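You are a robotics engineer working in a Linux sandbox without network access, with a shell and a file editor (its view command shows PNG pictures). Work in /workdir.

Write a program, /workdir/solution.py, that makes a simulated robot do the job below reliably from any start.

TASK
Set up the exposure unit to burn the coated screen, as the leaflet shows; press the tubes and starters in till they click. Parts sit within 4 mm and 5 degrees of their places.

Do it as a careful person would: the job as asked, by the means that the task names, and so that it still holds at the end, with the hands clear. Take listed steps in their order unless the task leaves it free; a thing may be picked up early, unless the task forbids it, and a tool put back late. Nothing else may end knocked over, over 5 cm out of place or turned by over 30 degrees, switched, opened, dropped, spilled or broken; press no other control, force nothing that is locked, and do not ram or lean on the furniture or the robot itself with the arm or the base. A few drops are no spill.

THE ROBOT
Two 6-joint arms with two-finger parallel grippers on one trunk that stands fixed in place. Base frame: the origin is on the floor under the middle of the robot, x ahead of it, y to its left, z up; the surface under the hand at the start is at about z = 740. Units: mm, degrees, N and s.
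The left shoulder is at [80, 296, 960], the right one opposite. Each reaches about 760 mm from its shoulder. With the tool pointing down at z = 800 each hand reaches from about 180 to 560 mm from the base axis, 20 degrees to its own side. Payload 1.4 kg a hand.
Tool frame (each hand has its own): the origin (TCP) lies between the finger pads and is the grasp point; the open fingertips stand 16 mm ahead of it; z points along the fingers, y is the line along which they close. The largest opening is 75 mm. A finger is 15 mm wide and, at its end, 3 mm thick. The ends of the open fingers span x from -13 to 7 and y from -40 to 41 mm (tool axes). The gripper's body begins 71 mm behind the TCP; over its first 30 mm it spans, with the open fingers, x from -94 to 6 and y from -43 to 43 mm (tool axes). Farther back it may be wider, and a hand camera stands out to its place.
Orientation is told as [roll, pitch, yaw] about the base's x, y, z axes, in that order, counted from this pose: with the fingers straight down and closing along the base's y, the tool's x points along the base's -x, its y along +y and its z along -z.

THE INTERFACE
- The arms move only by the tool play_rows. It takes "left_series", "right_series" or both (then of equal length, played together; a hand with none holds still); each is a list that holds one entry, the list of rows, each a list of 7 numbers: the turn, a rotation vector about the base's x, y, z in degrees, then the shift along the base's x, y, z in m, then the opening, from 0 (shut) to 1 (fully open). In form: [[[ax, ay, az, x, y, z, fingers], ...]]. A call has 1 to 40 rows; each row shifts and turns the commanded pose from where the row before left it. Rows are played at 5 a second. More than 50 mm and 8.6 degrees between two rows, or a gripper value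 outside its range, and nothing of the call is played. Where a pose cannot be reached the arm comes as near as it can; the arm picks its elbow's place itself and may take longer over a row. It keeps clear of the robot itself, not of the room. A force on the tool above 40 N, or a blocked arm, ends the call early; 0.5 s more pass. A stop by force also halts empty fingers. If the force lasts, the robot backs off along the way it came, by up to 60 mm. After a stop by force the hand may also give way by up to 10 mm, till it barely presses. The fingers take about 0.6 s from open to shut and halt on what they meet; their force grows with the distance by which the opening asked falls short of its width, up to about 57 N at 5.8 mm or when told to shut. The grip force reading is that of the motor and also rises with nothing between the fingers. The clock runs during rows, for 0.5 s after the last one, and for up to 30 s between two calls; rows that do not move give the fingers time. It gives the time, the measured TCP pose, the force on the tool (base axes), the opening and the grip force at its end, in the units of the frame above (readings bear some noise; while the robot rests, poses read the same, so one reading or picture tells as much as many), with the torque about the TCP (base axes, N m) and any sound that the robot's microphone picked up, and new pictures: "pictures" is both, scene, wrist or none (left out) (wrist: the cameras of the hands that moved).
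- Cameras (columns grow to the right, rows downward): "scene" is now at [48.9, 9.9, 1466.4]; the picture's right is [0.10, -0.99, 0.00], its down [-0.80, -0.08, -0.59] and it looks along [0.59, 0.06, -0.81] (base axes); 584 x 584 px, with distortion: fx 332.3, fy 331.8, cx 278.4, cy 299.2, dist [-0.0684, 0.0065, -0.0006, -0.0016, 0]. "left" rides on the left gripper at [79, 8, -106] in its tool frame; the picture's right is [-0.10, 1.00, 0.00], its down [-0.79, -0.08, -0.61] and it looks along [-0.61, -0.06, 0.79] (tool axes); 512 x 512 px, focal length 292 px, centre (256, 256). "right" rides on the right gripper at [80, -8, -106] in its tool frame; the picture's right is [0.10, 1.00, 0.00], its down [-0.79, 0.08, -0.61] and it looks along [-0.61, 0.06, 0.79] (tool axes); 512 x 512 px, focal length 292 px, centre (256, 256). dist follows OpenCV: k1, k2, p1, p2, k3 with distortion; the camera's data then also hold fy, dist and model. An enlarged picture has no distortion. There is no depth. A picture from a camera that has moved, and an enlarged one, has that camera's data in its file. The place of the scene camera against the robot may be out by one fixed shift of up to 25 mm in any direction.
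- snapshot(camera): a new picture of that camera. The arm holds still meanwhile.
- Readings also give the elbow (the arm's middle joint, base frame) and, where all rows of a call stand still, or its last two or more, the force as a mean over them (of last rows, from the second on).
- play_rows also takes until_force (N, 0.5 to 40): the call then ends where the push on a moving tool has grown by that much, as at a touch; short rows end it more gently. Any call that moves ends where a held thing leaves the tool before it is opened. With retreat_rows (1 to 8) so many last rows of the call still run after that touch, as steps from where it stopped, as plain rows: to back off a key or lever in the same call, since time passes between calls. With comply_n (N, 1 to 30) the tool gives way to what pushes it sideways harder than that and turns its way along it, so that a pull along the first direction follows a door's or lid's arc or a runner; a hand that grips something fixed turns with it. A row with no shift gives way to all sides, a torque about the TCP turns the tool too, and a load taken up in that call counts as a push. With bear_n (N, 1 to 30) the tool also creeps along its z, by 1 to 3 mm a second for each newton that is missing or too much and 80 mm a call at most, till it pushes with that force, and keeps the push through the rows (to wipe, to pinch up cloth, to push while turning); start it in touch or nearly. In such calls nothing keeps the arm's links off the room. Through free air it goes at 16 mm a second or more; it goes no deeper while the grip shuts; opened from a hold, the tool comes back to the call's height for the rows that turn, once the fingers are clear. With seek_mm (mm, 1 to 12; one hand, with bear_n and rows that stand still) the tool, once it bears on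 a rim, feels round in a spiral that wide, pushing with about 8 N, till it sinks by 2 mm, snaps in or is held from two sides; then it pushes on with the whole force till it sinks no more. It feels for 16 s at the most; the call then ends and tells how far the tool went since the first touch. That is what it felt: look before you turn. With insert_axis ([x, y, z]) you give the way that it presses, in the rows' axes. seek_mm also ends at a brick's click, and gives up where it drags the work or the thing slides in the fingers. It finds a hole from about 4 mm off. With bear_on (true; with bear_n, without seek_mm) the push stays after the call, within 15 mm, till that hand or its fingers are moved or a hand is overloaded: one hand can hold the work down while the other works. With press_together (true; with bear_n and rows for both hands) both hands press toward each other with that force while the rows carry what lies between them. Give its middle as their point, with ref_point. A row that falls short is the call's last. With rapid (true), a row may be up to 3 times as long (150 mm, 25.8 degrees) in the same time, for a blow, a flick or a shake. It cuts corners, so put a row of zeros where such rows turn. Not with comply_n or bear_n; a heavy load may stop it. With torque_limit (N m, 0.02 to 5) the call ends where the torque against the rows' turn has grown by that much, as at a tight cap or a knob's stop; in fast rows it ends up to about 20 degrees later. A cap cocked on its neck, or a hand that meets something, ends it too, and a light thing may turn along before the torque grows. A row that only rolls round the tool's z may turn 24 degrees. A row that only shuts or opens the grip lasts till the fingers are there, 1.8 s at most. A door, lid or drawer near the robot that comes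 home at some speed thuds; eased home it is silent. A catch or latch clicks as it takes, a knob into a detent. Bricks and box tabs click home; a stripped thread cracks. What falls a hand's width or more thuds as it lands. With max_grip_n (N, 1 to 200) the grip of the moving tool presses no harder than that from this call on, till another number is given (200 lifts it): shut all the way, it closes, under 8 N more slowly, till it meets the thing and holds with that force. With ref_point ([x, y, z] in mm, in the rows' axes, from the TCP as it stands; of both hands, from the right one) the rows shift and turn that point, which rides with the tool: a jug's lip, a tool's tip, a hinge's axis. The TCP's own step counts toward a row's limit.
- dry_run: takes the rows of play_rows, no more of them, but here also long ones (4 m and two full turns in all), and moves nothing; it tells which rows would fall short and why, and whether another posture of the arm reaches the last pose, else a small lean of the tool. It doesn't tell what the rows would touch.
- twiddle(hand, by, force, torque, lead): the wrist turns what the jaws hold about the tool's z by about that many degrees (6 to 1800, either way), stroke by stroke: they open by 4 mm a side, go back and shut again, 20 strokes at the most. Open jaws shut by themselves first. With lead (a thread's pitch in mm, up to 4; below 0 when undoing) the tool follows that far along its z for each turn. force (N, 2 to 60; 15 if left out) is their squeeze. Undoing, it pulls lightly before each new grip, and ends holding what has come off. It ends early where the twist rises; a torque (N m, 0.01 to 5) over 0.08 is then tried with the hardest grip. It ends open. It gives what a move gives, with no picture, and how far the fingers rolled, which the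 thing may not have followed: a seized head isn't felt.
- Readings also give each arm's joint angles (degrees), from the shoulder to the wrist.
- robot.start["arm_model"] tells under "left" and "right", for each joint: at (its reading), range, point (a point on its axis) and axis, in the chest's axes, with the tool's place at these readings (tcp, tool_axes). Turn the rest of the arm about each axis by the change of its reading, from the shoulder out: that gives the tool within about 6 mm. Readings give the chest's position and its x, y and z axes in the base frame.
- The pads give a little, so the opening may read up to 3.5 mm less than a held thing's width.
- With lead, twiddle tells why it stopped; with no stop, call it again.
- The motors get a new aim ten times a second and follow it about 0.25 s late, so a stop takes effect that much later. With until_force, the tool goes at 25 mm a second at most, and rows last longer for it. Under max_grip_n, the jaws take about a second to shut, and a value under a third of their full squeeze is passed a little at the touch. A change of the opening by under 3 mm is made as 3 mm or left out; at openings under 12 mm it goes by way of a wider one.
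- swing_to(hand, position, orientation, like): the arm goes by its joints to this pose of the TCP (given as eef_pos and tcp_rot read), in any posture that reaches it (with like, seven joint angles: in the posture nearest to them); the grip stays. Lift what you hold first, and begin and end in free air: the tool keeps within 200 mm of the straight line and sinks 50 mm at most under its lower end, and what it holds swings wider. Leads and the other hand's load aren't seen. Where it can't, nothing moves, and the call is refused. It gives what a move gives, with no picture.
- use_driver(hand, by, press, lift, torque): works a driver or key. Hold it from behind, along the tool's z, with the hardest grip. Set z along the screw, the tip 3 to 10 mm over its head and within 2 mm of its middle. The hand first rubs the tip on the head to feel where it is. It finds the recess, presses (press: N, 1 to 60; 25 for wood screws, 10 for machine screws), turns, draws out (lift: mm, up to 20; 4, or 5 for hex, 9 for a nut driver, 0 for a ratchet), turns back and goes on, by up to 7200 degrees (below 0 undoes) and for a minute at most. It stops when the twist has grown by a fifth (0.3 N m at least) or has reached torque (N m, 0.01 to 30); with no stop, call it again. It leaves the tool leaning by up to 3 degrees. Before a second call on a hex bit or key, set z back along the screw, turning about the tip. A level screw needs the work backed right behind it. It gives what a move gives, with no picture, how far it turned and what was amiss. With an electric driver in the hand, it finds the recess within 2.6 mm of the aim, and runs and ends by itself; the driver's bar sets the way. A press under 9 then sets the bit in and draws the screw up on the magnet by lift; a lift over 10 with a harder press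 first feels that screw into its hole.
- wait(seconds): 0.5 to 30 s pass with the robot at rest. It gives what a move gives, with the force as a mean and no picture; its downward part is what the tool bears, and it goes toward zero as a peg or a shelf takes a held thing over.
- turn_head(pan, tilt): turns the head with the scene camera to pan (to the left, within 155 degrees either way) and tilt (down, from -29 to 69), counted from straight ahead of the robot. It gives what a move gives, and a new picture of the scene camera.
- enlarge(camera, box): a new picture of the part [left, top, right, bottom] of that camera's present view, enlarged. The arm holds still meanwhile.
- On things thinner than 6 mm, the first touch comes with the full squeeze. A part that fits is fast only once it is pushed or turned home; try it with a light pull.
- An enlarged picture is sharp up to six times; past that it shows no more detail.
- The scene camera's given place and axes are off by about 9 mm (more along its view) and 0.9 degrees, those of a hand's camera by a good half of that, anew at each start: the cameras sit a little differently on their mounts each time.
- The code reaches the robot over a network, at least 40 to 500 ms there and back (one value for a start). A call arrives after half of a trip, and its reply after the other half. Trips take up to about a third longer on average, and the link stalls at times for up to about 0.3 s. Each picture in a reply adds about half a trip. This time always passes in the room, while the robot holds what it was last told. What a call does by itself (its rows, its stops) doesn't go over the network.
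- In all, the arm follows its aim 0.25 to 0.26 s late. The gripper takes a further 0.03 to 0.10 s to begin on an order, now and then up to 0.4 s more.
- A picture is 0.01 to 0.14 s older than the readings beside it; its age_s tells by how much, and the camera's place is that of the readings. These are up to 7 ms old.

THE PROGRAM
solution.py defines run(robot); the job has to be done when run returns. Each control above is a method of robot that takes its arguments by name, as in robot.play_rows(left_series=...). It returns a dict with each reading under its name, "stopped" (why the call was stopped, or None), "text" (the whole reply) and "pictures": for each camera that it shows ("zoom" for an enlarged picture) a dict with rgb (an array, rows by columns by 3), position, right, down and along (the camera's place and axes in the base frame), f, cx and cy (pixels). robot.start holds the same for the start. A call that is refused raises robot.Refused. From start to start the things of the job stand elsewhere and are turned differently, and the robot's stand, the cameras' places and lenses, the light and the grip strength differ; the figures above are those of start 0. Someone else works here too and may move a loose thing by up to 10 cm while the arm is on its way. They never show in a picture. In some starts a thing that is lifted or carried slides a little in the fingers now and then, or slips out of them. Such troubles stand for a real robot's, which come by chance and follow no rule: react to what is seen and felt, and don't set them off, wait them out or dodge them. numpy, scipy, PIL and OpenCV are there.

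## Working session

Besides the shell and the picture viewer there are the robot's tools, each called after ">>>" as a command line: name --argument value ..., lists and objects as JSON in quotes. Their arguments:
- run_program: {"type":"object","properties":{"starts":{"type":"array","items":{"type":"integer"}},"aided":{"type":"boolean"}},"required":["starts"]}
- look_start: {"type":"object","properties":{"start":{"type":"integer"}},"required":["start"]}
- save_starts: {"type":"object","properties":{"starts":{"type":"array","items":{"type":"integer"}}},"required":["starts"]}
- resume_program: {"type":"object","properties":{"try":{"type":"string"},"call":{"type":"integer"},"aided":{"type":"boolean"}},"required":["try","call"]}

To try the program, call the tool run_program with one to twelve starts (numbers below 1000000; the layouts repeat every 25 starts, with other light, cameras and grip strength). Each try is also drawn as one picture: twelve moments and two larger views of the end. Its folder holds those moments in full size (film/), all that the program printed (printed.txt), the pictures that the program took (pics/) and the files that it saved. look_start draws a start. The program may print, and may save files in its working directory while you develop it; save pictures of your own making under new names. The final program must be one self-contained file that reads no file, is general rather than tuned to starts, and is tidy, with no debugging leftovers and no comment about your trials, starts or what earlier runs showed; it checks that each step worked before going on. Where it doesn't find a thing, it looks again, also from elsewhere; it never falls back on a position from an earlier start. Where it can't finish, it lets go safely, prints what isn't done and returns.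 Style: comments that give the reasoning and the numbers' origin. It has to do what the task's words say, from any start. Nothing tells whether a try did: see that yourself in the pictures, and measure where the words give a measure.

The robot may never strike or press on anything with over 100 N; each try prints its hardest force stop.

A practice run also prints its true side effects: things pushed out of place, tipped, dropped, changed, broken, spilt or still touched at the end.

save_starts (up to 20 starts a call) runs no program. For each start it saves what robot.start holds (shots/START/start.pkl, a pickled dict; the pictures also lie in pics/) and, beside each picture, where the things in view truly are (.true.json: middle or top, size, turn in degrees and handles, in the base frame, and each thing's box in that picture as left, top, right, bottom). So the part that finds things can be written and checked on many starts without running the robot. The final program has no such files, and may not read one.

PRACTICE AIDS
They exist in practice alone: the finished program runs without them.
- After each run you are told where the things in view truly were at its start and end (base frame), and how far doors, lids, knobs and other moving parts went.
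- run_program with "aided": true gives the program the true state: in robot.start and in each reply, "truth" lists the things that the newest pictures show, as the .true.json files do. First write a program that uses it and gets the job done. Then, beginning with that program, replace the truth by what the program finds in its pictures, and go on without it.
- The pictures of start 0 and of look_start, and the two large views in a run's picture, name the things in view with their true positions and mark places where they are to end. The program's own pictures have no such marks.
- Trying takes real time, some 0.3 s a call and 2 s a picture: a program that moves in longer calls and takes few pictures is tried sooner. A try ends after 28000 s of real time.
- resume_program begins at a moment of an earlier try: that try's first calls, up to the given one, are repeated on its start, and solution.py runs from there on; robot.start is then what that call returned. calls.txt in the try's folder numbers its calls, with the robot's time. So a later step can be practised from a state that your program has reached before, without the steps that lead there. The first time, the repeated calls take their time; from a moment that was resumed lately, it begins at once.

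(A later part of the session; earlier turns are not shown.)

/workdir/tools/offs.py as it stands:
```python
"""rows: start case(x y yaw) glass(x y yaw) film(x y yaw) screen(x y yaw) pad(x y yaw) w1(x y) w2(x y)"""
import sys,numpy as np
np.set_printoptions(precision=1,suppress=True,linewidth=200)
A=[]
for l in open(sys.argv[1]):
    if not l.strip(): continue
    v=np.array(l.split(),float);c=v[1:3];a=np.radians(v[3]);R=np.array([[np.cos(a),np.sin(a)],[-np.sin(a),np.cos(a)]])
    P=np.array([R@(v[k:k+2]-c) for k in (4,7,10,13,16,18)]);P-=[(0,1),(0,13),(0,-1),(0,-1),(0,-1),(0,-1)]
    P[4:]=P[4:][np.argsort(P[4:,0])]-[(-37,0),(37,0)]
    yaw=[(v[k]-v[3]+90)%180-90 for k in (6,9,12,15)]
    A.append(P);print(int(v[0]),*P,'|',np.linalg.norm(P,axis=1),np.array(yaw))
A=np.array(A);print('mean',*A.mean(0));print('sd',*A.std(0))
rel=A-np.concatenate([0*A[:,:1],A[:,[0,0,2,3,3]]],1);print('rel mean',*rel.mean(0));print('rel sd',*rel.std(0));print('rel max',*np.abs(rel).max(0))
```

```bash
cd /workdir && cat src/80_planning.py
```

```text
# ------------------------------------------------------------------------------------------------
# Planning: which arm takes a thing by which grip, where it is put down on the way to be gripped
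# anew, and how high the hand travels.
# ------------------------------------------------------------------------------------------------

HOVER = 50  # mm between a grip or a seat and the place from which the hand looks and closes in
LIFT = 22  # mm that a thing is lifted straight up before it is carried, and held over its guides
GAPE, CROOKED_GAPE = 10, 61  # how much wider than a thing the fingers open for it
RAKE = 40  # mm at most that a thing beyond all grips is drawn nearer at a time
REGRIP = 4  # the cost of putting a thing down on the way; a plain, easy move costs about 2
LENS = np.array([79, 0, -106])  # where a hand's camera is on the tool
FAIR = 3  # a seat that costs more needs the arm well stretched and the hand leaning by some 30 degrees


def backed(T, distance):
    """The tool drawn back between its own axis and the vertical, in the plane of its pads."""
    x, z = T[..., :3, 0], T[..., :3, 2]
    return pose(p=distance * unit(unit(x * x[..., 2:] + z * z[..., 2:]) - z)) @ T


def strain(arm, T):
    """The cost of poses near a joint's stop or the arm's full stretch; infinite beyond them."""
    angles, spare = arm.angles_for(T)
    margin = np.minimum(angles - LOWEST, HIGHEST - angles).min(-1)
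    margin = np.minimum(margin, 75 + arm.side * angles[..., 0])  # farther across it would meet the other arm
    rear = T[..., :3, :] @ (105, 0, -119, 1)  # the corner of the hand's camera, which must keep off the robot's stand
    free = (margin > 2) & (spare > 7) & ((rear[..., 0] > 178) | (rear[..., 2] > 908))
    return np.where(free, 2 * np.exp(-margin.clip(0) / 6) + 16 * np.exp(-spare.clip(0) / 10), np.inf)


def grip_costs(arms, kind, P, bodies, seat=False, crooked=None):
    """The cost [arm, grip] of holding a thing at P, and which of its like turns gives that cost.

    Without bodies only level ground is minded, which is much quicker. `crooked` turns the grips.
    At a seat, the hand's camera should look from above, for it cannot judge distance as finely.
    """
    tools = P @ kind.alike @ (kind.grips if crooked is None else crooked @ kind.grips)[:, None]
    lean = angle_between(tools[..., :3, 2], -Z)
    g, s = np.nonzero(lean < 66)
    T = tools[g, s]
    cost = (1 + seat) * np.array([strain(arm, T) for arm in arms]) + (lean[g, s] / 40) ** 2 + kind.costs[g] / 2
    cost += seat * (angle_between(T[:, :3, :3] @ LENS, Z) / 72) ** 12
    if kind.round and bodies and not seat:  # a wall of the case may hide so small a thing altogether
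        cost += 5 * (clearance(apply(T, np.outer(np.linspace(.15, .8, 9), LENS)), 0, bodies, 1) < 0)
    ground = apply(P, kind.model.corners)[:, 2].min()
    for width in np.unique(kind.widths):
        i = np.flatnonzero(np.isfinite(cost).any(0) & (kind.widths[g] == width))
        apart, shut = hand_points(width + (GAPE if crooked is None else CROOKED_GAPE)), hand_points(width)
        free = (T[i, 2, :3] @ apart[0].T + T[i, 2, 3:] - apart[1]).min(1) - ground
        if bodies is not None:
            bulk = [part[apart[0][:, 2] < -50] for part in apart]  # behind the fingers, it may pass a wall on the way in
            checks = [(0, *apart, bodies + [(kind.model, P)]), (0, *shut, bodies)]
            for distance, points, room, near in checks + [(HOVER * k / 4, *bulk, bodies) for k in (1, 2, 3, 4)]:
                clear = free > -2
                hands = apply(backed(T[i[clear]], distance), points)
                free[clear] = np.minimum(free[clear], clearance(hands, room, near, 4.5))
        # The soft arm can brush past something by 2 mm, but only if there is no other way.
        cost[:, i] += np.where(free > .5, 4 * np.exp(-free.clip(0, 4.5) / 2), np.where(free > -2, 20 - 2 * free, np.inf))
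    for arm, row in zip(arms, cost):
        i = np.isfinite(row)
        row[i] += .3 * (strain(arm, backed(T[i], HOVER)) + strain(arm, shift(z=LIFT + seat * kind.entry) @ T[i]))
    table = np.full((len(arms), *lean.shape), np.inf, np.float32)
    table[:, g, s] = cost
    return table.min(2), table.argmin(2)


def swivel(grip, degrees):
    """A turn of a thing about the upright line through the fingertips of a grip."""
    tips = pose(p=grip[..., :3, 3] + TIP * grip[..., :3, 2])
    return tips @ turn(Z, degrees) @ inv(tips)


def crooked_costs(arms, P, bodies, costs):
    """Better grips of the film at P, and their turns.

    Its bar often lies far off and across the arm, where the hand cannot lean along it to reach.
    But the film is so light that fingers which come down crooked swing it round as they close.
    They meet the bar up to 25 mm to either side, so near its ends one of them would slip off, and
    if they lean far or stay high, their edges are ramps that ride over it. So they may when the
    sheet meets something as it swings, but even then they turn it some of the way.
    """
    twists, sheet = np.zeros(costs.shape), FILM.filling[FILM.filling[:, 2] == 0] + 5 * Z
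    (aside, _, height), lean = np.abs(apply(FILM.grips, [TIP * Z])[:, 0].T), angle_between(FILM.grips[:, :3, 2], -Z)
    for twist in (-50, -35, -20, 20, 35, 50):
        cost = grip_costs(arms, FILM, P, bodies, crooked=swivel(FILM.grips, twist))[0] + 1 + abs(twist) / 25
        cost[:, (aside > 30) | (height > 7) | (lean + abs(twist) > 92)] = np.inf
        for g in np.flatnonzero((cost < costs).any(0)):
            swept = apply(P @ swivel(FILM.grips[g], np.linspace(0, twist, 9)[1:]), sheet)
            cost[:, g] += 15 * (clearance(swept, 0, bodies, 5).min() < 3)
        twists[cost < costs] = twist
        costs = np.minimum(cost, costs)
    return costs, twists


class Ground:
    """A map, at 2 mm a cell, of how far each place on the table is from what lies there."""

    def __init__(self, world, thing):
        def distance(things):
            free = np.ones((500, 750), np.uint8)
            for corners in things:
                cv2.fillConvexPoly(free, cv2.convexHull(np.stack(self.cell(corners)[::-1], -1)), 0)
            return 2 * (cv2.distanceTransform(free, cv2.DIST_L2, 5) - cv2.distanceTransform(1 - free, cv2.DIST_L2, 5))

        self.edge = world.edge
        self.boards = distance(apply(board.pose(), board.model.corners) for board in world.boards)
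        cradles = [apply(board.pose(), points) for board in world.boards for *_, points in board.model.solids[1:]]
        self.free = distance([apply(T, model.corners) for model, T in world.bodies(thing, *world.boards)]
                             + cradles + [block(0, world.edge + 5, -750, 750, 0, 0)])

    @staticmethod
    def cell(points):
        return np.int32(np.clip(points[..., 0] / 2, 0, 499)), np.int32(np.clip(points[..., 1] / 2 + 375, 0, 749))

    def spots(self, kind, rests):
        """Poses in which a thing would lie level and clear of others: well on a board, or off both."""
        grid = np.stack(np.meshgrid(np.arange(240, 701, 20), np.arange(-560, 561, 20), TABLE), -1).reshape(-1, 3)
        inside = -self.boards[self.cell(grid)]
        poses = pose(p=grid + np.outer(inside > 0, 9 * Z))[:, None] @ rests
        cells = self.cell(apply(poses, kind.filling))
        level = (inside[:, None] > 35) | (self.boards[cells].min(-1) > 18)
        safe = grid[:, :1] > self.edge + 70 * kind.round  # it may roll a little
        return poses[level & safe & (self.free[cells].min(-1) > 20)]


class Leg:
    """One move of a thing. hold and approach are the tool's pose on it, after and before the fingers close."""

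    def __init__(self, arm, thing, grip, hold, twist, target, last, cost):
        self.arm, self.thing, self.grip, self.hold, self.width = arm, thing, grip, hold, thing.kind.widths[grip]
        self.approach, self.opening = swivel(hold, twist) @ hold, self.width + (CROOKED_GAPE if twist else GAPE)
        self.target, self.last, self.cost = target, last, cost
        # To put a round thing on the table its grip is known well enough, and seen end on it would be misjudged.
        self.delicate = last or not thing.kind.round
        self.origin, self.returns = None, 0  # where the thing was taken from, and the tries to put it back there
        self.unladen = None  # the arm's lag before it took the load


def settled(world, thing):
    """The pose of a thing, raised if it was measured as lying a little in the table or a board."""
    boards = [(board.model, board.pose()) for board in world.boards]
    return shift(z=-clearance(apply(thing.pose(), thing.model.corners), 0, boards, 0)) @ thing.pose()


def plan(world, thing, goal):
    """The first leg of the cheapest way to the goal, by way of up to two places on the table."""
    kind, bodies = thing.kind, world.bodies(thing)

    def weigh(P, bodies):
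        return [table.ravel() for table in grip_costs(world.arms, kind, P, bodies, P is goal)]

    places = [settled(world, thing), goal]
    costs, turns = (list(column) for column in zip(*(weigh(P, bodies) for P in places)))
    twists = np.zeros(len(costs[0]))
    if kind is FILM:
        costs[0], twists = (table.ravel() for table in crooked_costs(world.arms, places[0], bodies, costs[0].reshape(2, -1)))
    for grip in thing.tried:  # what has failed is not simply done again, nor what is within 12 mm and 30 degrees of it
        unlike = norm(gap(kind.grips, kind.grips[grip]) / np.repeat((12, 30), 3), axis=1)
        costs[0] = costs[0] + np.tile(3 * np.exp(-unlike ** 2), 2)
    route, total = [], (costs[0] + costs[1]).min()
    if total > REGRIP + 3 and np.isfinite(costs[0]).any() and np.isfinite(costs[1]).any():
        ground = Ground(world, thing)
        for rest in kind.rests:
            for P in world.random.permutation(ground.spots(kind, yawed([rest], 30)))[:240 // len(kind.rests)]:
                for column, entry in zip((places, costs, turns), (P, *weigh(P, None))):
                    column.append(entry)
        costs, checked = np.array(costs, np.float32), {0, 1}
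        legs = np.array([(costs + row).min(1) for row in costs]) + REGRIP * (1 - np.eye(len(costs)))
        while True:  # check the places on the best route against all bodies, until it has no unchecked ones
            totals = legs[0][:, None] + np.where(np.eye(len(legs)), 0, legs) + legs[1] - REGRIP
            totals[:2], totals[:, :2] = np.inf, np.inf
            stops = np.unravel_index(totals.argmin(), totals.shape)
            if totals[stops] >= total:
                break
            if checked.issuperset(stops):
                route, total = stops, totals[stops]
                break
            for k in set(stops) - checked:
                checked.add(k)
                costs[k], turns[k] = weigh(places[k], bodies)
                legs[k] = legs[:, k] = (costs + costs[k]).min(1) + REGRIP
    if not np.isfinite(total):
        return None
    stop = route[0] if len(route) else 1
    best = (costs[0] + costs[stop]).argmin()
    arm, grip = divmod(best, len(kind.grips))
    before, after = (kind.alike[turns[k][best]] for k in (0, stop))
    return Leg(world.arms[arm], thing, grip, before @ kind.grips[grip], twists[best],
               places[stop] @ after @ inv(before), stop == 1, total)


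def plan_rake(world, thing):
    """An arm, a pose on a far thing in which its shut fingers can bear on that, and their way to draw it nearer; or None.

    Leaning out flat side down, they get some 60 mm farther than any grip. Their backs have little
    hold, so they are best set behind something higher, or else well out on a level top.
    """
    P, (points, room) = shift(z=50) @ settled(world, thing), hand_points(0)  # raised, to tell it from the table
    arm = min(world.arms, key=lambda arm: norm(P[:3, 3] - shoulder(arm.side)))
    spots = apply(P, [(-38, 56, 0), (38, 56, 0)] if thing.kind is FILM else [(0, 0, 0)])
    spot = spots[norm(spots - shoulder(arm.side), axis=1).argmin()]  # drawn by its nearer end, a bar turns along the arm
    reach = (spot - shoulder(arm.side)) * (1, 1, 0)
    out, axis = unit(reach), P[:3, 2] * (1, 1, 0) * thing.kind.round
    if abs(axis @ out) > .6:  # along its axis a round thing does not roll out from under the fingers
        out = unit(axis * (axis @ out))
    ground = Ground(world, thing)  # it is to stop 18 mm short of other things, for the film needs that room to swing
    length = np.clip(RAKE - 18 + ground.free[ground.cell(apply(P, thing.kind.filling) - RAKE * out)].min(), RAKE / 2, RAKE)
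    tips = pose(p=spot + 60 * Z + np.outer(np.arange(-thing.model.radius - 24, thing.model.radius + 24, 2), out))
    leans = turn(Z, heading(out) + np.array([-20, 0, 20]))[:, None] @ turn(Y, (-25, -35, -45, -55, -62))
    T = tips[:, None] @ (leans.reshape(-1, 1, 4, 4) @ DOWN @ turn(Z, (-90, 90)) @ shift(z=-TIP)).reshape(-1, 4, 4)
    for _ in range(20):  # down until they touch
        T[..., 2, 3] -= clearance(apply(T, points), 0, [(thing.model, P)])
    heights = sliding_window_view(apply(T, [TIP * Z])[..., 0, 2], 15, 0)  # from 24 mm nearer to 4 mm farther
    T, rises = shift(z=-50) @ T[12:-2], heights - heights[..., 12:13]
    cost = strain(arm, T) + (angle_between(T[..., :3, 2], -Z) / 40) ** 2
    cost += (rises[..., 8] < 2) * (2 + (rises[..., :12] < -1).sum(-1) / 2)
    cost[(rises[..., 8] < -1) | (heights[..., -1] < TABLE + 30)] = np.inf
    for way in (0, length / 2, length):
        cost[clearance(apply(T, points) - way * out, room, world.bodies(thing)) < -.5] = np.inf
    if norm(reach) < 550 or np.isinf(cost).all():  # nearer than that, it is not the distance that is amiss
        return None
    return arm, inv(thing.pose()) @ T.reshape(-1, 4, 4)[cost.argmin()], np.r_[-length * out, 0, 0, 0]


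def seats(C):
    """The kind and pose of each part in the finished unit, with the case at C."""
    poses = {CASE: C}
    for kind, below, local in STEPS:
        poses[kind] = poses[below] @ local
        yield kind, poses[kind]


def hardest_seat(world, C, limit=np.inf):
    """The cost of the hardest seat with the case at C; it gives up as soon as that is over the limit."""
    bodies, worst = world.bodies(world.case, *world.parts) + [(CASE.model, C)], 0
    for kind, P in seats(C):
        if worst < limit:
            worst = max(worst, grip_costs(world.arms, kind, P, bodies, True)[0].min())
        bodies.append((kind.model, P))
    return worst


def rehearse(world, C):
    """The cost of each part's way with the case at C. Round ones always find room to be gripped anew."""
    world, costs = copy.copy(world), []
    world.case, world.parts = world.case.imagined(C), [part for part in world.parts if not part.lost]
    waiting = list(world.parts)
    for kind, P in seats(C):
        for part in [part for part in waiting if part.kind is kind][:1]:
            if kind.round:
                costs.append(grip_costs(world.arms, kind, settled(world, part), world.bodies(part))[0].min())
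            else:
                costs.append(leg.cost if (leg := plan(world, part, P)) else np.inf)
            waiting.remove(part)
            world.parts[world.parts.index(part)] = part.imagined(P)
    return np.minimum(costs, 200)


def plan_drag(world):
    """A drag of the case that makes the job easier by more than it costs, or None."""
    C, ground, bodies = world.case.pose(), Ground(world, world.case), world.bodies(world.case)
    hardest, ways = hardest_seat(world, C), rehearse(world, C)
    if hardest < FAIR and (ways < 30).all():
        return None
    best, leg, first = hardest + ways.sum() / 10 - 1, None, grip_costs(world.arms, CASE, C, bodies)[0]
    for yaw in (0, -12, 12, -25, 25):  # for each turn the place with the easiest seats, at 1 for 200 mm of way
        least, choice = 20, None
        for x, y in itertools.product(range(-20, 181, 20), (0, -20, 20, -40, 40)):
            step = np.array([-x, y, 0, 0, 0, yaw])
            cells = ground.cell(apply(nudge(C, np.linspace(0, step, 8)), CASE.filling))
            room = np.minimum(ground.free[cells], ground.boards[cells]).min(1)
            if step.any() and room[1:].min() > min(room[0] - 3, 12):
                target, effort = nudge(C, step), norm(step * (1, 2, 1, 1, 1, 2)) / 200
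                cost = effort + hardest_seat(world, target, least - effort)
                if cost < least and (grips := first + grip_costs(world.arms, CASE, target, bodies)[0]).min() < 20:
                    least, choice = cost, (target, *np.unravel_index(grips.argmin(), grips.shape))
        if choice and (total := least + rehearse(world, choice[0]).sum() / 10) < best:
            target, arm, grip = choice
            best, leg = total, Leg(world.arms[arm], world.case, grip, CASE.grips[grip], 0, target, True, least)
    return leg


def travel(world, arm, angles):
    """Move an arm by its joints, raised on the way as far as is needed to keep 20 mm off everything."""
    if arm.astray:
        arm.unwind()
    points, room = hand_points(round(arm.opening if arm.held is None else arm.width))
    if arm.held is not None:
        load = apply(inv(arm.pose()) @ arm.held.pose(), arm.held.kind.filling)
        points, room = np.r_[points, load], np.r_[room, .02 * norm(load, axis=1)]
    bodies, paths = world.bodies(arm.held), []
    for rise in (0, 4, 8, 13, 20, 30, 45):  # degrees of the upper arm, some 8 mm each; the wrist keeps the hand's pitch
        # Leaning back farther than when parked, it would bring the wrist over the shoulder, where the arm locks.
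        raised = [end + np.clip(end[1] - arm.parked[1], 0, rise) * np.array([0, -1, 0, 1, 0, 0]) for end in (arm.angles, angles)]
        corners = np.array([arm.angles, *np.clip(raised, LOWEST + 2, HIGHEST - 2), angles])
        path = np.vstack([np.linspace(a, b, int((np.abs(b - a) / (3, 3, 3, 5, 5, 7)).max()) + 2)[1:]
                          for a, b in zip(corners, corners[1:]) if (a != b).any()] + [angles])
        free = clearance(apply(arm.pose(angles=np.r_[[arm.angles], path]), points), room, bodies)
        paths.append((min(free[1:].min() - min(free[0], free[-1]) + 1, 0), -rise, path))
        if paths[-1][0] == 0:
            break
    arm.follow(max(paths, key=lambda entry: entry[:2])[2])


def outlooks(world, arms, point, distance):
    """Arms and tool poses that have a point that far ahead: the easiest, and the easiest from another side."""
    T = (shift(*point) @ turn(Z, np.arange(0, 360, 20))[:, None] @ turn(Y, np.arange(-60, 61, 15)) @ DOWN
         @ shift(z=-distance)).reshape(-1, 4, 4)
    T, (points, room) = np.r_[T, T @ shift(z=-80)], hand_points(75)
    cost = np.array([strain(arm, T) for arm in arms]) + (angle_between(T[:, :3, 2], -Z) / 40) ** 2
    cost[:, len(T) // 2:] += 12  # from farther back only where the arm does not get near enough
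    cost[:, clearance(apply(T, points), room, world.bodies(), 40) < 30] = np.inf
    found = []
    while len(found) < 2 and np.isfinite(cost).any():
        arm, k = np.unravel_index(cost.argmin(), cost.shape)
        found.append((arms[arm], T[k]))
        cost[:, angle_between(T[:, :3, 1], T[k, :3, 1]) < 70] += 5
    return found
```

>>> run_program --starts '[1003,2004,3005,4006,5007,6008,7009,8010,9011,10013,11016,12024]'

```text
start 1003: the program ran to its end; ended at 988 s after 607 calls; force stops 0; side effects: none; picture: runs/074_start1003/film.png
truly, at the start (base frame, mm): exposure case middle [573.0, -12.0, 772.0], turned 97.0 degrees; glass plate middle [677.0, 404.0, 764.0], turned -161.0 degrees; film positive middle [627.0, -237.0, 755.0], turned 27.0 degrees; coated screen middle [411.0, 399.0, 759.0], turned 108.0 degrees; pressure pad middle [714.0, -438.0, 770.0], turned -96.0 degrees; steel weight middle [400.0, 259.0, 767.0], turned -124.0 degrees; steel weight middle [550.0, 223.0, 767.0], turned 141.0 degrees; lamp tube middle [485.0, -434.0, 757.0], turned -93.0 degrees; lamp starter middle [520.0, -380.0, 759.0], turned 110.0 degrees; lamp tube middle [405.0, -180.0, 756.0], turned 89.0 degrees; lamp starter middle [392.0, -381.0, 759.0], turned -88.0 degrees; lamp tube middle [475.0, -270.0, 761.0], turned -89.0 degrees; lamp starter middle [445.0, -511.0, 750.0], turned -158.0 degrees; lamp board middle [521.0, -334.0, 750.0], turned -89.0 degrees; glass board middle [533.0, 344.0, 744.0], turned -91.0 degrees
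truly, at the end (base frame, mm): exposure case middle [483.0, 32.0, 772.0], turned 111.0 degrees; glass plate middle [481.0, 32.0, 811.0], turned 111.0 degrees; film positive middle [470.0, 27.0, 806.0], turned 110.0 degrees; coated screen middle [483.0, 34.0, 811.0], turned 111.0 degrees; pressure pad middle [484.0, 34.0, 826.0], turned -69.0 degrees; steel weight middle [472.0, 68.0, 845.0], turned -119.0 degrees; steel weight middle [498.0, 0.0, 845.0], turned 133.0 degrees; lamp tube middle [448.0, -7.0, 768.0], turned -69.0 degrees; lamp starter middle [454.0, 105.0, 770.0], turned 149.0 degrees; lamp tube middle [533.0, 25.0, 768.0], turned 111.0 degrees; lamp starter middle [496.0, 121.0, 770.0], turned 106.0 degrees; lamp tube middle [490.0, 9.0, 768.0], turned -69.0 degrees; lamp starter middle [412.0, 89.0, 770.0], turned -61.0 degrees
The exposure unit is set up.

start 2004: the program ran to its end; ended at 877 s after 593 calls; force stops 0; side effects: none; picture: runs/074_start2004/film.png
truly, at the start (base frame, mm): exposure case middle [361.0, 49.0, 772.0], turned -79.0 degrees; glass plate middle [568.0, 454.0, 764.0], turned 125.0 degrees; film positive middle [505.0, -212.0, 755.0], turned -93.0 degrees; coated screen middle [315.0, 484.0, 759.0], turned -120.0 degrees; pressure pad middle [565.0, -372.0, 772.0], turned -5.0 degrees; steel weight middle [465.0, 230.0, 758.0], turned 77.0 degrees; steel weight middle [334.0, 329.0, 767.0], turned 165.0 degrees; lamp tube middle [260.0, -380.0, 757.0], turned -49.0 degrees; lamp starter middle [385.0, -393.0, 759.0], turned 68.0 degrees; lamp tube middle [333.0, -211.0, 761.0], turned -93.0 degrees; lamp starter middle [463.0, -379.0, 759.0], turned 176.0 degrees; lamp tube middle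 [381.0, -214.0, 761.0], turned -93.0 degrees; lamp starter middle [443.0, -312.0, 759.0], turned 35.0 degrees; lamp board middle [422.0, -282.0, 750.0], turned -93.0 degrees; glass board middle [433.0, 418.0, 744.0], turned -91.0 degrees
truly, at the end (base frame, mm): exposure case middle [361.0, 49.0, 772.0], turned -79.0 degrees; glass plate middle [362.0, 48.0, 811.0], turned -79.0 degrees; film positive middle [374.0, 50.0, 806.0], turned -79.0 degrees; coated screen middle [360.0, 48.0, 811.0], turned 101.0 degrees; pressure pad middle [360.0, 48.0, 826.0], turned 100.0 degrees; steel weight middle [352.0, 84.0, 845.0], turned 56.0 degrees; steel weight middle [366.0, 11.0, 845.0], turned 32.0 degrees; lamp starter middle [422.0, -18.0, 770.0], turned 40.0 degrees; lamp tube middle [358.0, 73.0, 768.0], turned -78.0 degrees; lamp starter middle [333.0, -36.0, 770.0], turned 121.0 degrees; lamp tube middle [313.0, 64.0, 768.0], turned -79.0 degrees
The exposure unit is set up.

start 3005: the program ran to its end; ended at 815 s after 590 calls; force stops 0; side effects: none; picture: runs/074_start3005/film.png
truly, at the start (base frame, mm): exposure case middle [464.0, -52.0, 772.0], turned -175.0 degrees; glass plate middle [542.0, 324.0, 764.0], turned -88.0 degrees; film positive middle [544.0, -245.0, 755.0], turned -90.0 degrees; coated screen middle [366.0, 362.0, 759.0], turned -88.0 degrees; pressure pad middle [613.0, -445.0, 772.0], turned 145.0 degrees; steel weight middle [264.0, 245.0, 757.0], turned 84.0 degrees; steel weight middle [308.0, 178.0, 767.0], turned 36.0 degrees; lamp tube middle [325.0, -266.0, 761.0], turned -90.0 degrees; lamp starter middle [415.0, -294.0, 759.0], turned 87.0 degrees; lamp tube middle [373.0, -266.0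, 761.0], turned -90.0 degrees; lamp starter middle [342.0, -460.0, 759.0], turned -61.0 degrees; lamp tube middle [446.0, -415.0, 757.0], turned -38.0 degrees; lamp starter middle [270.0, -362.0, 750.0], turned 165.0 degrees; glass board middle [467.0, 321.0, 744.0], turned -88.0 degrees; lamp board middle [466.0, -331.0, 750.0], turned -90.0 degrees; folded teal t-shirt middle [505.0, -729.0, 792.0], turned -90.0 degrees
truly, at the end (base frame, mm): exposure case middle [464.0, -52.0, 772.0], turned -175.0 degrees; glass plate middle [463.0, -53.0, 811.0], turned -175.0 degrees; film positive middle [465.0, -65.0, 806.0], turned -175.0 degrees; coated screen middle [463.0, -51.0, 811.0], turned -175.0 degrees; pressure pad middle [464.0, -51.0, 826.0], turned -175.0 degrees; steel weight middle [427.0, -55.0, 845.0], turned -108.0 degrees; steel weight middle [501.0, -48.0, 845.0], turned 0.0 degrees; lamp starter middle [390.0, -105.0, 770.0], turned 32.0 degrees; lamp starter middle [382.0, -15.0, 770.0], turned 177.0 degrees; lamp starter middle [386.0, -60.0, 770.0], turned 43.0 degrees
The exposure unit is set up.

start 4006: the program ran to its end; ended at 886 s after 606 calls; force stops 0; side effects: none; picture: runs/074_start4006/film.png
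truly, at the start (base frame, mm): exposure case middle [491.0, -12.0, 772.0], turned -16.0 degrees; glass plate middle [584.0, 362.0, 764.0], turned -140.0 degrees; film positive middle [551.0, -278.0, 755.0], turned -89.0 degrees; coated screen middle [338.0, 356.0, 759.0], turned -6.0 degrees; pressure pad middle [619.0, -445.0, 772.0], turned -60.0 degrees; steel weight middle [405.0, 250.0, 767.0], turned -144.0 degrees; steel weight middle [341.0, 220.0, 767.0], turned 31.0 degrees; lamp tube middle [342.0, -389.0, 757.0], turned 177.0 degrees; lamp starter middle [519.0, -148.0, 750.0], turned 39.0 degrees; lamp tube middle [379.0, -290.0, 761.0], turned -89.0 degrees; lamp starter middle [278.0, -482.0, 750.0], turned 157.0 degrees; lamp tube middle [505.0, -484.0, 757.0], turned -105.0 degrees; lamp starter middle [452.0, -260.0, 759.0], turned -134.0 degrees; lamp board middle [473.0, -354.0, 750.0], turned -89.0 degrees; folded teal t-shirt middle [505.0, -729.0, 792.0], turned -90.0 degrees; folded teal t-shirt middle [512.0, -723.0, 771.0], turned -89.0 degrees
truly, at the end (base frame, mm): exposure case middle [421.0, 7.0, 772.0], turned -19.0 degrees; glass plate middle [420.0, 9.0, 811.0], turned -19.0 degrees; film positive middle [424.0, 20.0, 806.0], turned -19.0 degrees; coated screen middle [419.0, 7.0, 811.0], turned -19.0 degrees; pressure pad middle [418.0, 8.0, 826.0], turned -19.0 degrees; steel weight middle [383.0, 19.0, 845.0], turned -118.0 degrees; steel weight middle [454.0, -4.0, 845.0], turned 79.0 degrees; lamp tube middle [384.0, -27.0, 768.0], turned 161.0 degrees; lamp tube middle [398.0, 16.0, 768.0], turned 161.0 degrees; lamp tube middle [413.0, 58.0, 768.0], turned -19.0 degrees
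The exposure unit is set up.

start 5007: the program ran to its end; ended at 931 s after 660 calls; force stops 0; side effects: none; picture: runs/074_start5007/film.png
truly, at the start (base frame, mm): exposure case middle [566.0, -89.0, 772.0], turned -21.0 degrees; glass plate middle [642.0, 299.0, 764.0], turned 174.0 degrees; film positive middle [634.0, -322.0, 755.0], turned -107.0 degrees; coated screen middle [415.0, 361.0, 759.0], turned -53.0 degrees; pressure pad middle [645.0, -485.0, 772.0], turned -25.0 degrees; steel weight middle [369.0, 197.0, 767.0], turned 5.0 degrees; steel weight middle [520.0, 149.0, 767.0], turned 64.0 degrees; lamp tube middle [393.0, -526.0, 757.0], turned 103.0 degrees; lamp starter middle [480.0, -537.0, 759.0], turned 6.0 degrees; lamp tube middle [426.0, -349.0, 761.0], turned -90.0 degrees; lamp starter middle [536.0, -435.0, 759.0], turned 17.0 degrees; lamp tube middle [474.0, -349.0, 761.0], turned -90.0 degrees; lamp starter middle [518.0, -571.0, 757.0], turned -90.0 degrees; lamp board middle [518.0, -415.0, 750.0], turned -90.0 degrees; glass board middle [504.0, 254.0, 744.0], turned -91.0 degrees
truly, at the end (base frame, mm): exposure case middle [443.0, -111.0, 772.0], turned -6.0 degrees; glass plate middle [444.0, -109.0, 811.0], turned -6.0 degrees; film positive middle [446.0, -97.0, 806.0], turned -6.0 degrees; coated screen middle [444.0, -111.0, 811.0], turned 174.0 degrees; pressure pad middle [445.0, -111.0, 826.0], turned -5.0 degrees; steel weight middle [481.0, -115.0, 845.0], turned -60.0 degrees; steel weight middle [407.0, -107.0, 845.0], turned 77.0 degrees; lamp tube middle [424.0, -62.0, 768.0], turned 174.0 degrees; lamp tube middle [415.0, -152.0, 768.0], turned -6.0 degrees; lamp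 tube middle [420.0, -107.0, 768.0], turned -6.0 degrees
The exposure unit is set up.

start 6008: the program ran to its end; ended at 940 s after 578 calls; force stops 0; side effects: none; picture: runs/074_start6008/film.png
truly, at the start (base frame, mm): exposure case middle [416.0, 87.0, 772.0], turned -123.0 degrees; glass plate middle [525.0, 468.0, 764.0], turned 167.0 degrees; film positive middle [499.0, -160.0, 755.0], turned -90.0 degrees; coated screen middle [300.0, 560.0, 759.0], turned 43.0 degrees; pressure pad middle [552.0, -286.0, 772.0], turned -3.0 degrees; steel weight middle [265.0, 431.0, 767.0], turned 5.0 degrees; steel weight middle [298.0, 353.0, 767.0], turned -158.0 degrees; lamp tube middle [279.0, -170.0, 761.0], turned -90.0 degrees; lamp starter middle [452.0, -252.0, 759.0], turned 119.0 degrees; lamp tube middle [327.0, -239.0, 760.0], turned -90.0 degrees; lamp starter middle [321.0, -383.0, 759.0], turned -80.0 degrees; lamp tube middle [252.0, -260.0, 757.0], turned -89.0 degrees; lamp starter middle [426.0, -298.0, 759.0], turned 46.0 degrees; lamp board middle [420.0, -235.0, 750.0], turned -90.0 degrees; folded teal t-shirt middle [455.0, -629.0, 792.0], turned -90.0 degrees; folded teal t-shirt middle [462.0, -623.0, 771.0], turned -89.0 degrees
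truly, at the end (base frame, mm): exposure case middle [416.0, 87.0, 772.0], turned -123.0 degrees; glass plate middle [417.0, 85.0, 811.0], turned -123.0 degrees; film positive middle [427.0, 77.0, 806.0], turned -122.0 degrees; coated screen middle [416.0, 85.0, 811.0], turned 57.0 degrees; pressure pad middle [416.0, 85.0, 826.0], turned 57.0 degrees; steel weight middle [436.0, 117.0, 845.0], turned 18.0 degrees; steel weight middle [397.0, 54.0, 845.0], turned -133.0 degrees; lamp starter middle [375.0, 20.0, 770.0], turned -61.0 degrees; lamp tube middle [392.0, 131.0, 768.0], turned -122.0 degrees; lamp starter middle [413.0, -4.0, 770.0], turned -42.0 degrees; lamp starter middle [337.0, 45.0, 770.0], turned 95.0 degrees
The exposure unit is set up.

start 7009: the program ran to its end; ended at 893 s after 592 calls; force stops 0; side effects: none; picture: runs/074_start7009/film.png
truly, at the start (base frame, mm): exposure case middle [476.0, 45.0, 772.0], turned 52.0 degrees; glass plate middle [615.0, 439.0, 764.0], turned -30.0 degrees; film positive middle [551.0, -195.0, 755.0], turned -89.0 degrees; coated screen middle [361.0, 528.0, 759.0], turned -150.0 degrees; pressure pad middle [669.0, -385.0, 770.0], turned 162.0 degrees; steel weight middle [411.0, 335.0, 767.0], turned -93.0 degrees; steel weight middle [313.0, 293.0, 767.0], turned 72.0 degrees; lamp tube middle [331.0, -211.0, 761.0], turned -89.0 degrees; lamp starter middle [354.0, -363.0, 759.0], turned 18.0 degrees; lamp tube middle [535.0, -347.0, 757.0], turned 97.0 degrees; lamp starter middle [423.0, -337.0, 759.0], turned -11.0 degrees; lamp tube middle [427.0, -208.0, 761.0], turned -89.0 degrees; lamp starter middle [471.0, -317.0, 759.0], turned 69.0 degrees; lamp board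 middle [474.0, -272.0, 750.0], turned -89.0 degrees; folded teal t-shirt middle [505.0, -679.0, 792.0], turned -90.0 degrees; folded teal t-shirt middle [512.0, -673.0, 771.0], turned -89.0 degrees
truly, at the end (base frame, mm): exposure case middle [476.0, 45.0, 772.0], turned 52.0 degrees; glass plate middle [475.0, 45.0, 811.0], turned 52.0 degrees; film positive middle [466.0, 52.0, 806.0], turned 52.0 degrees; coated screen middle [477.0, 44.0, 811.0], turned 52.0 degrees; pressure pad middle [478.0, 45.0, 826.0], turned -128.0 degrees; steel weight middle [455.0, 16.0, 845.0], turned -131.0 degrees; steel weight middle [501.0, 75.0, 845.0], turned 162.0 degrees; lamp tube middle [460.0, 27.0, 768.0], turned -128.0 degrees; lamp tube middle [425.0, 54.0, 768.0], turned -128.0 degrees; lamp tube middle [496.0, -1.0, 768.0], turned -128.0 degrees; lamp starter middle [488.0, 135.0, 770.0], turned 66.0 degrees
The exposure unit is set up.

start 8010: the program ran to its end; ended at 887 s after 565 calls; force stops 0; side effects: none; picture: runs/074_start8010/film.png
truly, at the start (base frame, mm): exposure case middle [428.0, 101.0, 772.0], turned 89.0 degrees; glass plate middle [616.0, 517.0, 764.0], turned -19.0 degrees; film positive middle [624.0, -70.0, 755.0], turned 146.0 degrees; coated screen middle [403.0, 498.0, 759.0], turned -87.0 degrees; pressure pad middle [719.0, -307.0, 769.0], turned 98.0 degrees; steel weight middle [450.0, 355.0, 767.0], turned -87.0 degrees; steel weight middle [386.0, 309.0, 767.0], turned -121.0 degrees; lamp tube middle [379.0, -170.0, 761.0], turned -90.0 degrees; lamp starter middle [573.0, -346.0, 759.0], turned 128.0 degrees; lamp tube middle [427.0, -170.0, 761.0], turned -90.0 degrees; lamp starter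 middle [563.0, -254.0, 759.0], turned -99.0 degrees; lamp tube middle [475.0, -170.0, 761.0], turned -90.0 degrees; lamp starter middle [485.0, -368.0, 759.0], turned 177.0 degrees; lamp board middle [520.0, -235.0, 750.0], turned -90.0 degrees; glass board middle [505.0, 458.0, 744.0], turned -87.0 degrees; folded teal t-shirt middle [555.0, -629.0, 792.0], turned -90.0 degrees
truly, at the end (base frame, mm): exposure case middle [428.0, 101.0, 772.0], turned 89.0 degrees; glass plate middle [428.0, 101.0, 811.0], turned 89.0 degrees; film positive middle [416.0, 102.0, 806.0], turned 90.0 degrees; coated screen middle [431.0, 100.0, 811.0], turned 89.0 degrees; pressure pad middle [430.0, 100.0, 826.0], turned 89.0 degrees; steel weight middle [430.0, 137.0, 845.0], turned -99.0 degrees; steel weight middle [430.0, 63.0, 845.0], turned 118.0 degrees; lamp tube middle [382.0, 78.0, 768.0], turned -91.0 degrees; lamp tube middle [427.0, 77.0, 768.0], turned -91.0 degrees; lamp starter middle [383.0, 180.0, 770.0], turned 47.0 degrees; lamp tube middle [472.0, 77.0, 768.0], turned -91.0 degrees
The exposure unit is set up.

start 9011: the program ran to its end; ended at 1165 s after 676 calls; force stops 0; side effects: none; picture: runs/074_start9011/film.png
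truly, at the start (base frame, mm): exposure case middle [627.0, -7.0, 772.0], turned -180.0 degrees; glass plate middle [652.0, 316.0, 764.0], turned -90.0 degrees; film positive middle [650.0, -243.0, 755.0], turned -96.0 degrees; coated screen middle [452.0, 454.0, 759.0], turned -76.0 degrees; pressure pad middle [651.0, -419.0, 772.0], turned -127.0 degrees; steel weight middle [487.0, 327.0, 767.0], turned -177.0 degrees; steel weight middle [421.0, 200.0, 767.0], turned -97.0 degrees; lamp tube middle [436.0, -247.0, 761.0], turned -90.0 degrees; lamp starter middle [443.0, -399.0, 759.0], turned 75.0 degrees; lamp tube middle [485.0, -208.0, 760.0], turned -83.0 degrees; lamp starter middle [393.0, -438.0, 755.0], turned 168.0 degrees; lamp tube middle [532.0, -246.0, 761.0], turned -90.0 degrees; lamp starter middle [481.0, -358.0, 759.0], turned 90.0 degrees; lamp board middle [577.0, -311.0, 750.0], turned -90.0 degrees; glass board middle [577.0, 317.0, 744.0], turned -90.0 degrees
truly, at the end (base frame, mm): exposure case middle [484.0, 12.0, 772.0], turned 179.0 degrees; glass plate middle [483.0, 10.0, 811.0], turned 179.0 degrees; film positive middle [483.0, -2.0, 806.0], turned 180.0 degrees; coated screen middle [484.0, 13.0, 811.0], turned 179.0 degrees; pressure pad middle [484.0, 13.0, 826.0], turned -1.0 degrees; steel weight middle [522.0, 13.0, 845.0], turned -159.0 degrees; steel weight middle [447.0, 13.0, 845.0], turned -67.0 degrees; lamp starter middle [406.0, -33.0, 770.0], turned 92.0 degrees; lamp starter middle [407.0, 57.0, 770.0], turned -33.0 degrees; lamp starter middle [406.0, 12.0, 770.0], turned 30.0 degrees
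Trying again: the starter is not where it was
Trying again: the left arm is held up
The exposure unit is set up.

start 10013: the program ran to its end; ended at 891 s after 647 calls; force stops 0; side effects: none; picture: runs/074_start10013/film.png
truly, at the start (base frame, mm): exposure case middle [457.0, 68.0, 772.0], turned 8.0 degrees; glass plate middle [660.0, 413.0, 764.0], turned 76.0 degrees; film positive middle [568.0, -237.0, 755.0], turned -85.0 degrees; coated screen middle [409.0, 501.0, 759.0], turned -105.0 degrees; pressure pad middle [692.0, -381.0, 771.0], turned -13.0 degrees; steel weight middle [449.0, 252.0, 767.0], turned 150.0 degrees; steel weight middle [383.0, 192.0, 757.0], turned 175.0 degrees; lamp tube middle [369.0, -250.0, 761.0], turned -89.0 degrees; lamp starter middle [477.0, -392.0, 759.0], turned 172.0 degrees; lamp tube middle [417.0, -250.0, 761.0], turned -89.0 degrees; lamp starter middle [354.0, -421.0, 759.0], turned -120.0 degrees; lamp tube middle [465.0, -249.0, 761.0], turned -89.0 degrees; lamp starter middle [523.0, -401.0, 759.0], turned 66.0 degrees; lamp board middle [511.0, -314.0, 750.0], turned -89.0 degrees; glass board middle [522.0, 381.0, 744.0], turned -90.0 degrees; folded teal t-shirt middle [555.0, -679.0, 792.0], turned -90.0 degrees
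truly, at the end (base frame, mm): exposure case middle [457.0, 68.0, 772.0], turned 8.0 degrees; glass plate middle [457.0, 69.0, 811.0], turned 8.0 degrees; film positive middle [456.0, 81.0, 806.0], turned 9.0 degrees; coated screen middle [457.0, 67.0, 811.0], turned -171.0 degrees; pressure pad middle [458.0, 66.0, 826.0], turned 9.0 degrees; steel weight middle [421.0, 61.0, 845.0], turned -148.0 degrees; steel weight middle [495.0, 71.0, 845.0], turned -73.0 degrees; lamp tube middle [439.0, 21.0, 768.0], turned -172.0 degrees; lamp tube middle [427.0, 110.0, 768.0], turned -173.0 degrees; lamp starter middle [540.0, 35.0, 770.0], turned -119.0 degrees; lamp tube middle [433.0, 66.0, 768.0], turned -172.0 degrees; lamp starter middle [528.0, 124.0, 770.0], turned -7.0 degrees
Trying again: something has slipped out of the left hand
Trying again: something has slipped out of the left hand
The exposure unit is set up.

start 11016: the program ran to its end; ended at 772 s after 557 calls; force stops 0; side effects: none; picture: runs/074_start11016/film.png
truly, at the start (base frame, mm): exposure case middle [482.0, -12.0, 772.0], turned 2.0 degrees; glass plate middle [545.0, 402.0, 764.0], turned 11.0 degrees; film positive middle [575.0, -215.0, 755.0], turned 94.0 degrees; coated screen middle [351.0, 421.0, 759.0], turned 93.0 degrees; pressure pad middle [662.0, -385.0, 770.0], turned -72.0 degrees; steel weight middle [321.0, 173.0, 762.0], turned 18.0 degrees; steel weight middle [389.0, 275.0, 767.0], turned -178.0 degrees; lamp tube middle [325.0, -247.0, 761.0], turned -87.0 degrees; lamp starter middle [317.0, -386.0, 759.0], turned 43.0 degrees; lamp tube middle [373.0, -244.0, 761.0], turned -87.0 degrees; lamp starter middle [527.0, -399.0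, 759.0], turned 25.0 degrees; lamp tube middle [455.0, -390.0, 757.0], turned -92.0 degrees; lamp starter middle [523.0, -445.0, 759.0], turned 57.0 degrees; lamp board middle [469.0, -304.0, 750.0], turned -87.0 degrees; glass board middle [475.0, 346.0, 744.0], turned -89.0 degrees; folded teal t-shirt middle [505.0, -729.0, 792.0], turned -90.0 degrees
truly, at the end (base frame, mm): exposure case middle [482.0, -12.0, 772.0], turned 2.0 degrees; glass plate middle [481.0, -10.0, 811.0], turned 2.0 degrees; film positive middle [480.0, 2.0, 806.0], turned 2.0 degrees; coated screen middle [480.0, -13.0, 811.0], turned 2.0 degrees; pressure pad middle [481.0, -13.0, 826.0], turned 3.0 degrees; steel weight middle [444.0, -15.0, 845.0], turned 99.0 degrees; steel weight middle [517.0, -11.0, 845.0], turned -159.0 degrees; lamp starter middle [558.0, 37.0, 770.0], turned -113.0 degrees; lamp tube middle [460.0, -57.0, 768.0], turned -178.0 degrees; lamp tube middle [456.0, 33.0, 768.0], turned 2.0 degrees
The exposure unit is set up.

start 12024: the program ran to its end; ended at 1130 s after 682 calls; force stops 0; side effects: none; picture: runs/074_start12024/film.png
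truly, at the start (base frame, mm): exposure case middle [542.0, 19.0, 772.0], turned 19.0 degrees; glass plate middle [669.0, 355.0, 764.0], turned 32.0 degrees; film positive middle [616.0, -233.0, 755.0], turned 35.0 degrees; coated screen middle [424.0, 437.0, 759.0], turned -136.0 degrees; pressure pad middle [717.0, -436.0, 770.0], turned 130.0 degrees; steel weight middle [519.0, 189.0, 767.0], turned 8.0 degrees; steel weight middle [404.0, 195.0, 767.0], turned -39.0 degrees; lamp tube middle [387.0, -250.0, 761.0], turned -93.0 degrees; lamp starter middle [575.0, -416.0, 759.0], turned 39.0 degrees; lamp tube middle [394.0, -362.0, 757.0], turned 2.0 degrees; lamp starter middle [462.0, -458.0, 759.0], turned 143.0 degrees; lamp tube middle [483.0, -256.0, 761.0], turned -93.0 degrees; lamp starter middle [496.0, -411.0, 759.0], turned -29.0 degrees; lamp board middle [524.0, -324.0, 750.0], turned -93.0 degrees; glass board middle [538.0, 319.0, 744.0], turned -90.0 degrees
truly, at the end (base frame, mm): exposure case middle [482.0, 7.0, 772.0], turned 15.0 degrees; glass plate middle [481.0, 8.0, 811.0], turned 15.0 degrees; film positive middle [478.0, 19.0, 806.0], turned 16.0 degrees; coated screen middle [481.0, 5.0, 811.0], turned -165.0 degrees; pressure pad middle [483.0, 4.0, 826.0], turned 15.0 degrees; steel weight middle [519.0, 13.0, 845.0], turned 24.0 degrees; steel weight middle [448.0, -6.0, 845.0], turned 98.0 degrees; lamp tube middle [446.0, 45.0, 768.0], turned -165.0 degrees; lamp starter middle [545.0, 71.0, 770.0], turned -54.0 degrees; lamp tube middle [470.0, -42.0, 768.0], turned -165.0 degrees; lamp starter middle [568.0, -15.0, 770.0], turned -146.0 degrees
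Trying again: something has slipped out of the left hand
The exposure unit is set up.
```

```bash
cd /workdir && cat > /tmp/o74.txt <<'EOF'
1003 483 32 111 481 32 111 470 27 110 483 34 111 484 34 -69 472 68 498 0
2004 361 49 -79 362 48 -79 374 50 -79 360 48 101 360 48 100 352 84 366 11
3005 464 -52 -175 463 -53 -175 465 -65 -175 463 -51 -175 464 -51 -175 427 -55 501 -48
4006 421 7 -19 420 9 -19 424 20 -19 419 7 -19 418 8 -19 383 19 454 -4
5007 443 -111 -6 444 -109 -6 446 -97 -6 444 -111 174 445 -111 -5 481 -115 407 -107
6008 416 87 -123 417 85 -123 427 77 -122 416 85 57 416 85 57 436 117 397 54
7009 476 45 52 475 45 52 466 52 52 477 44 52 478 45 -128 455 16 501 75
8010 428 101 89 428 101 89 416 102 90 431 100 89 430 100 89 430 137 430 63
9011 484 12 179 483 10 179 483 -2 180 484 13 179 484 13 -1 522 13 447 13
10013 457 68 8 457 69 8 456 81 9 457 67 -171 458 66 9 421 61 495 71
11016 482 -12 2 481 -10 2 480 2 2 480 -13 2 481 -13 3 444 -15 517 -11
12024 482 7 15 481 8 15 478 19 16 481 5 -165 483 4 15 519 13 448 -6
EOF
python tools/offs.py /tmp/o74.txt | head -12; cat runs/074_start9011/printed.txt | tail -5; awk '{printf "%s:%s:%s ", $1,$2,substr($4,1,4)}' runs/074_start9011/calls.txt | cut -c1-100; head -3 runs/074_start9011/calls.txt | cut -c1-300; ls runs/074_start9011/pics | wc -l;  ls runs/074_start9011/pics | tail -5
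```

```text
1003 [0.7 0.9] [-0.   0.9] [1.9 0.3] [ 1.5 -0.7] [ 1.7 -1.5] [ 0.6 -1.6] | [1.1 0.9 1.9 1.6 2.3 1.7] [ 0. -1.  0.  0.]
2004 [ 1.2 -0.2] [ 1.5 -0. ] [ 0.8 -0.2] [ 0.8 -0.2] [ 0.9 -1.2] [ 1.3 -1.3] | [1.2 1.5 0.8 0.8 1.5 1.8] [ 0.  0.  0. -1.]
3005 [ 1.1 -0.1] [0.1 0. ] [ 0.9 -0.1] [-0.1  0. ] [-0.2  0.2] [0.1 0.8] | [1.1 0.1 0.9 0.1 0.3 0.8] [0. 0. 0. 0.]
4006 [-1.6  0.6] [-1.4  0.3] [-1.9  0.3] [-3.2  1. ] [-2.8 -0. ] [-2.2  1.3] | [1.7 1.4 1.9 3.3 2.8 2.6] [0. 0. 0. 0.]
5007 [0.8 1.1] [1.5 1.2] [1.  1.1] [2.  1.2] [0.8 1.2] [1.2 1. ] | [1.3 2.  1.5 2.3 1.4 1.6] [0. 0. 0. 1.]
6008 [1.1 0.9] [2.4 1.7] [1.7 2.1] [1.7 2.1] [0.9 1.4] [1. 3.] | [1.5 2.9 2.7 2.7 1.7 3.2] [0. 1. 0. 0.]
7009 [-0.6 -0.2] [-0.6 -0.8] [-0.2 -0.4] [ 1.2 -0.6] [ 1.2 -0.3] [ 2.  -0.2] | [0.7 1.  0.4 1.4 1.3 2. ] [0. 0. 0. 0.]
8010 [ 0. -1.] [ 0.8 -1. ] [-0.9 -2. ] [-1. -1.] [-1.  -1.7] [-1.  -0.4] | [1.  1.3 2.2 1.4 1.9 1. ] [0. 1. 0. 0.]
9011 [1. 1.] [0.8 1. ] [0. 0.] [0. 0.] [-1.  -0.7] [0.  0.6] | [1.4 1.3 0.  0.  1.2 0.6] [0. 1. 0. 0.]
10013 [ 0.1 -0. ] [0.8 0. ] [-0.1  0. ] [ 0.7 -1.1] [ 0.4 -0.9] [ 1.  -1.3] | [0.1 0.8 0.1 1.3 1.  1.7] [0. 1. 1. 1.]
11016 [-0.9  1. ] [-1.5  1.1] [-2.   0.1] [-1.  0.] [-1.1 -0.7] [-2.   0.8] | [1.4 1.8 2.  1.  1.3 2.1] [0. 0. 0. 1.]
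12024 [-0.7  0.2] [-0.8 -0.4] [-1.5 -0.7] [ 0.2 -2.2] [ 0.8 -2.8] [ 0.3 -2.8] | [0.7 0.8 1.6 2.2 2.9 2.8] [0. 1. 0. 0.]
Trying again: the starter is not where it was
Trying again: the left arm is held up
The exposure unit is set up.
1:0.2:enla 2:0.8:enla 3:3.6:play 4:6.7:play 5:8.0:turn 6:8.5:enla 7:8.9:enla 8:9.3:enla 9:9.7:enla 1
1 0.2 s enlarge
2 0.8 s enlarge
3 3.6 s play_rows
310
713_left.png
719_left.json
719_left.png
724_zoom.json
724_zoom.png
```

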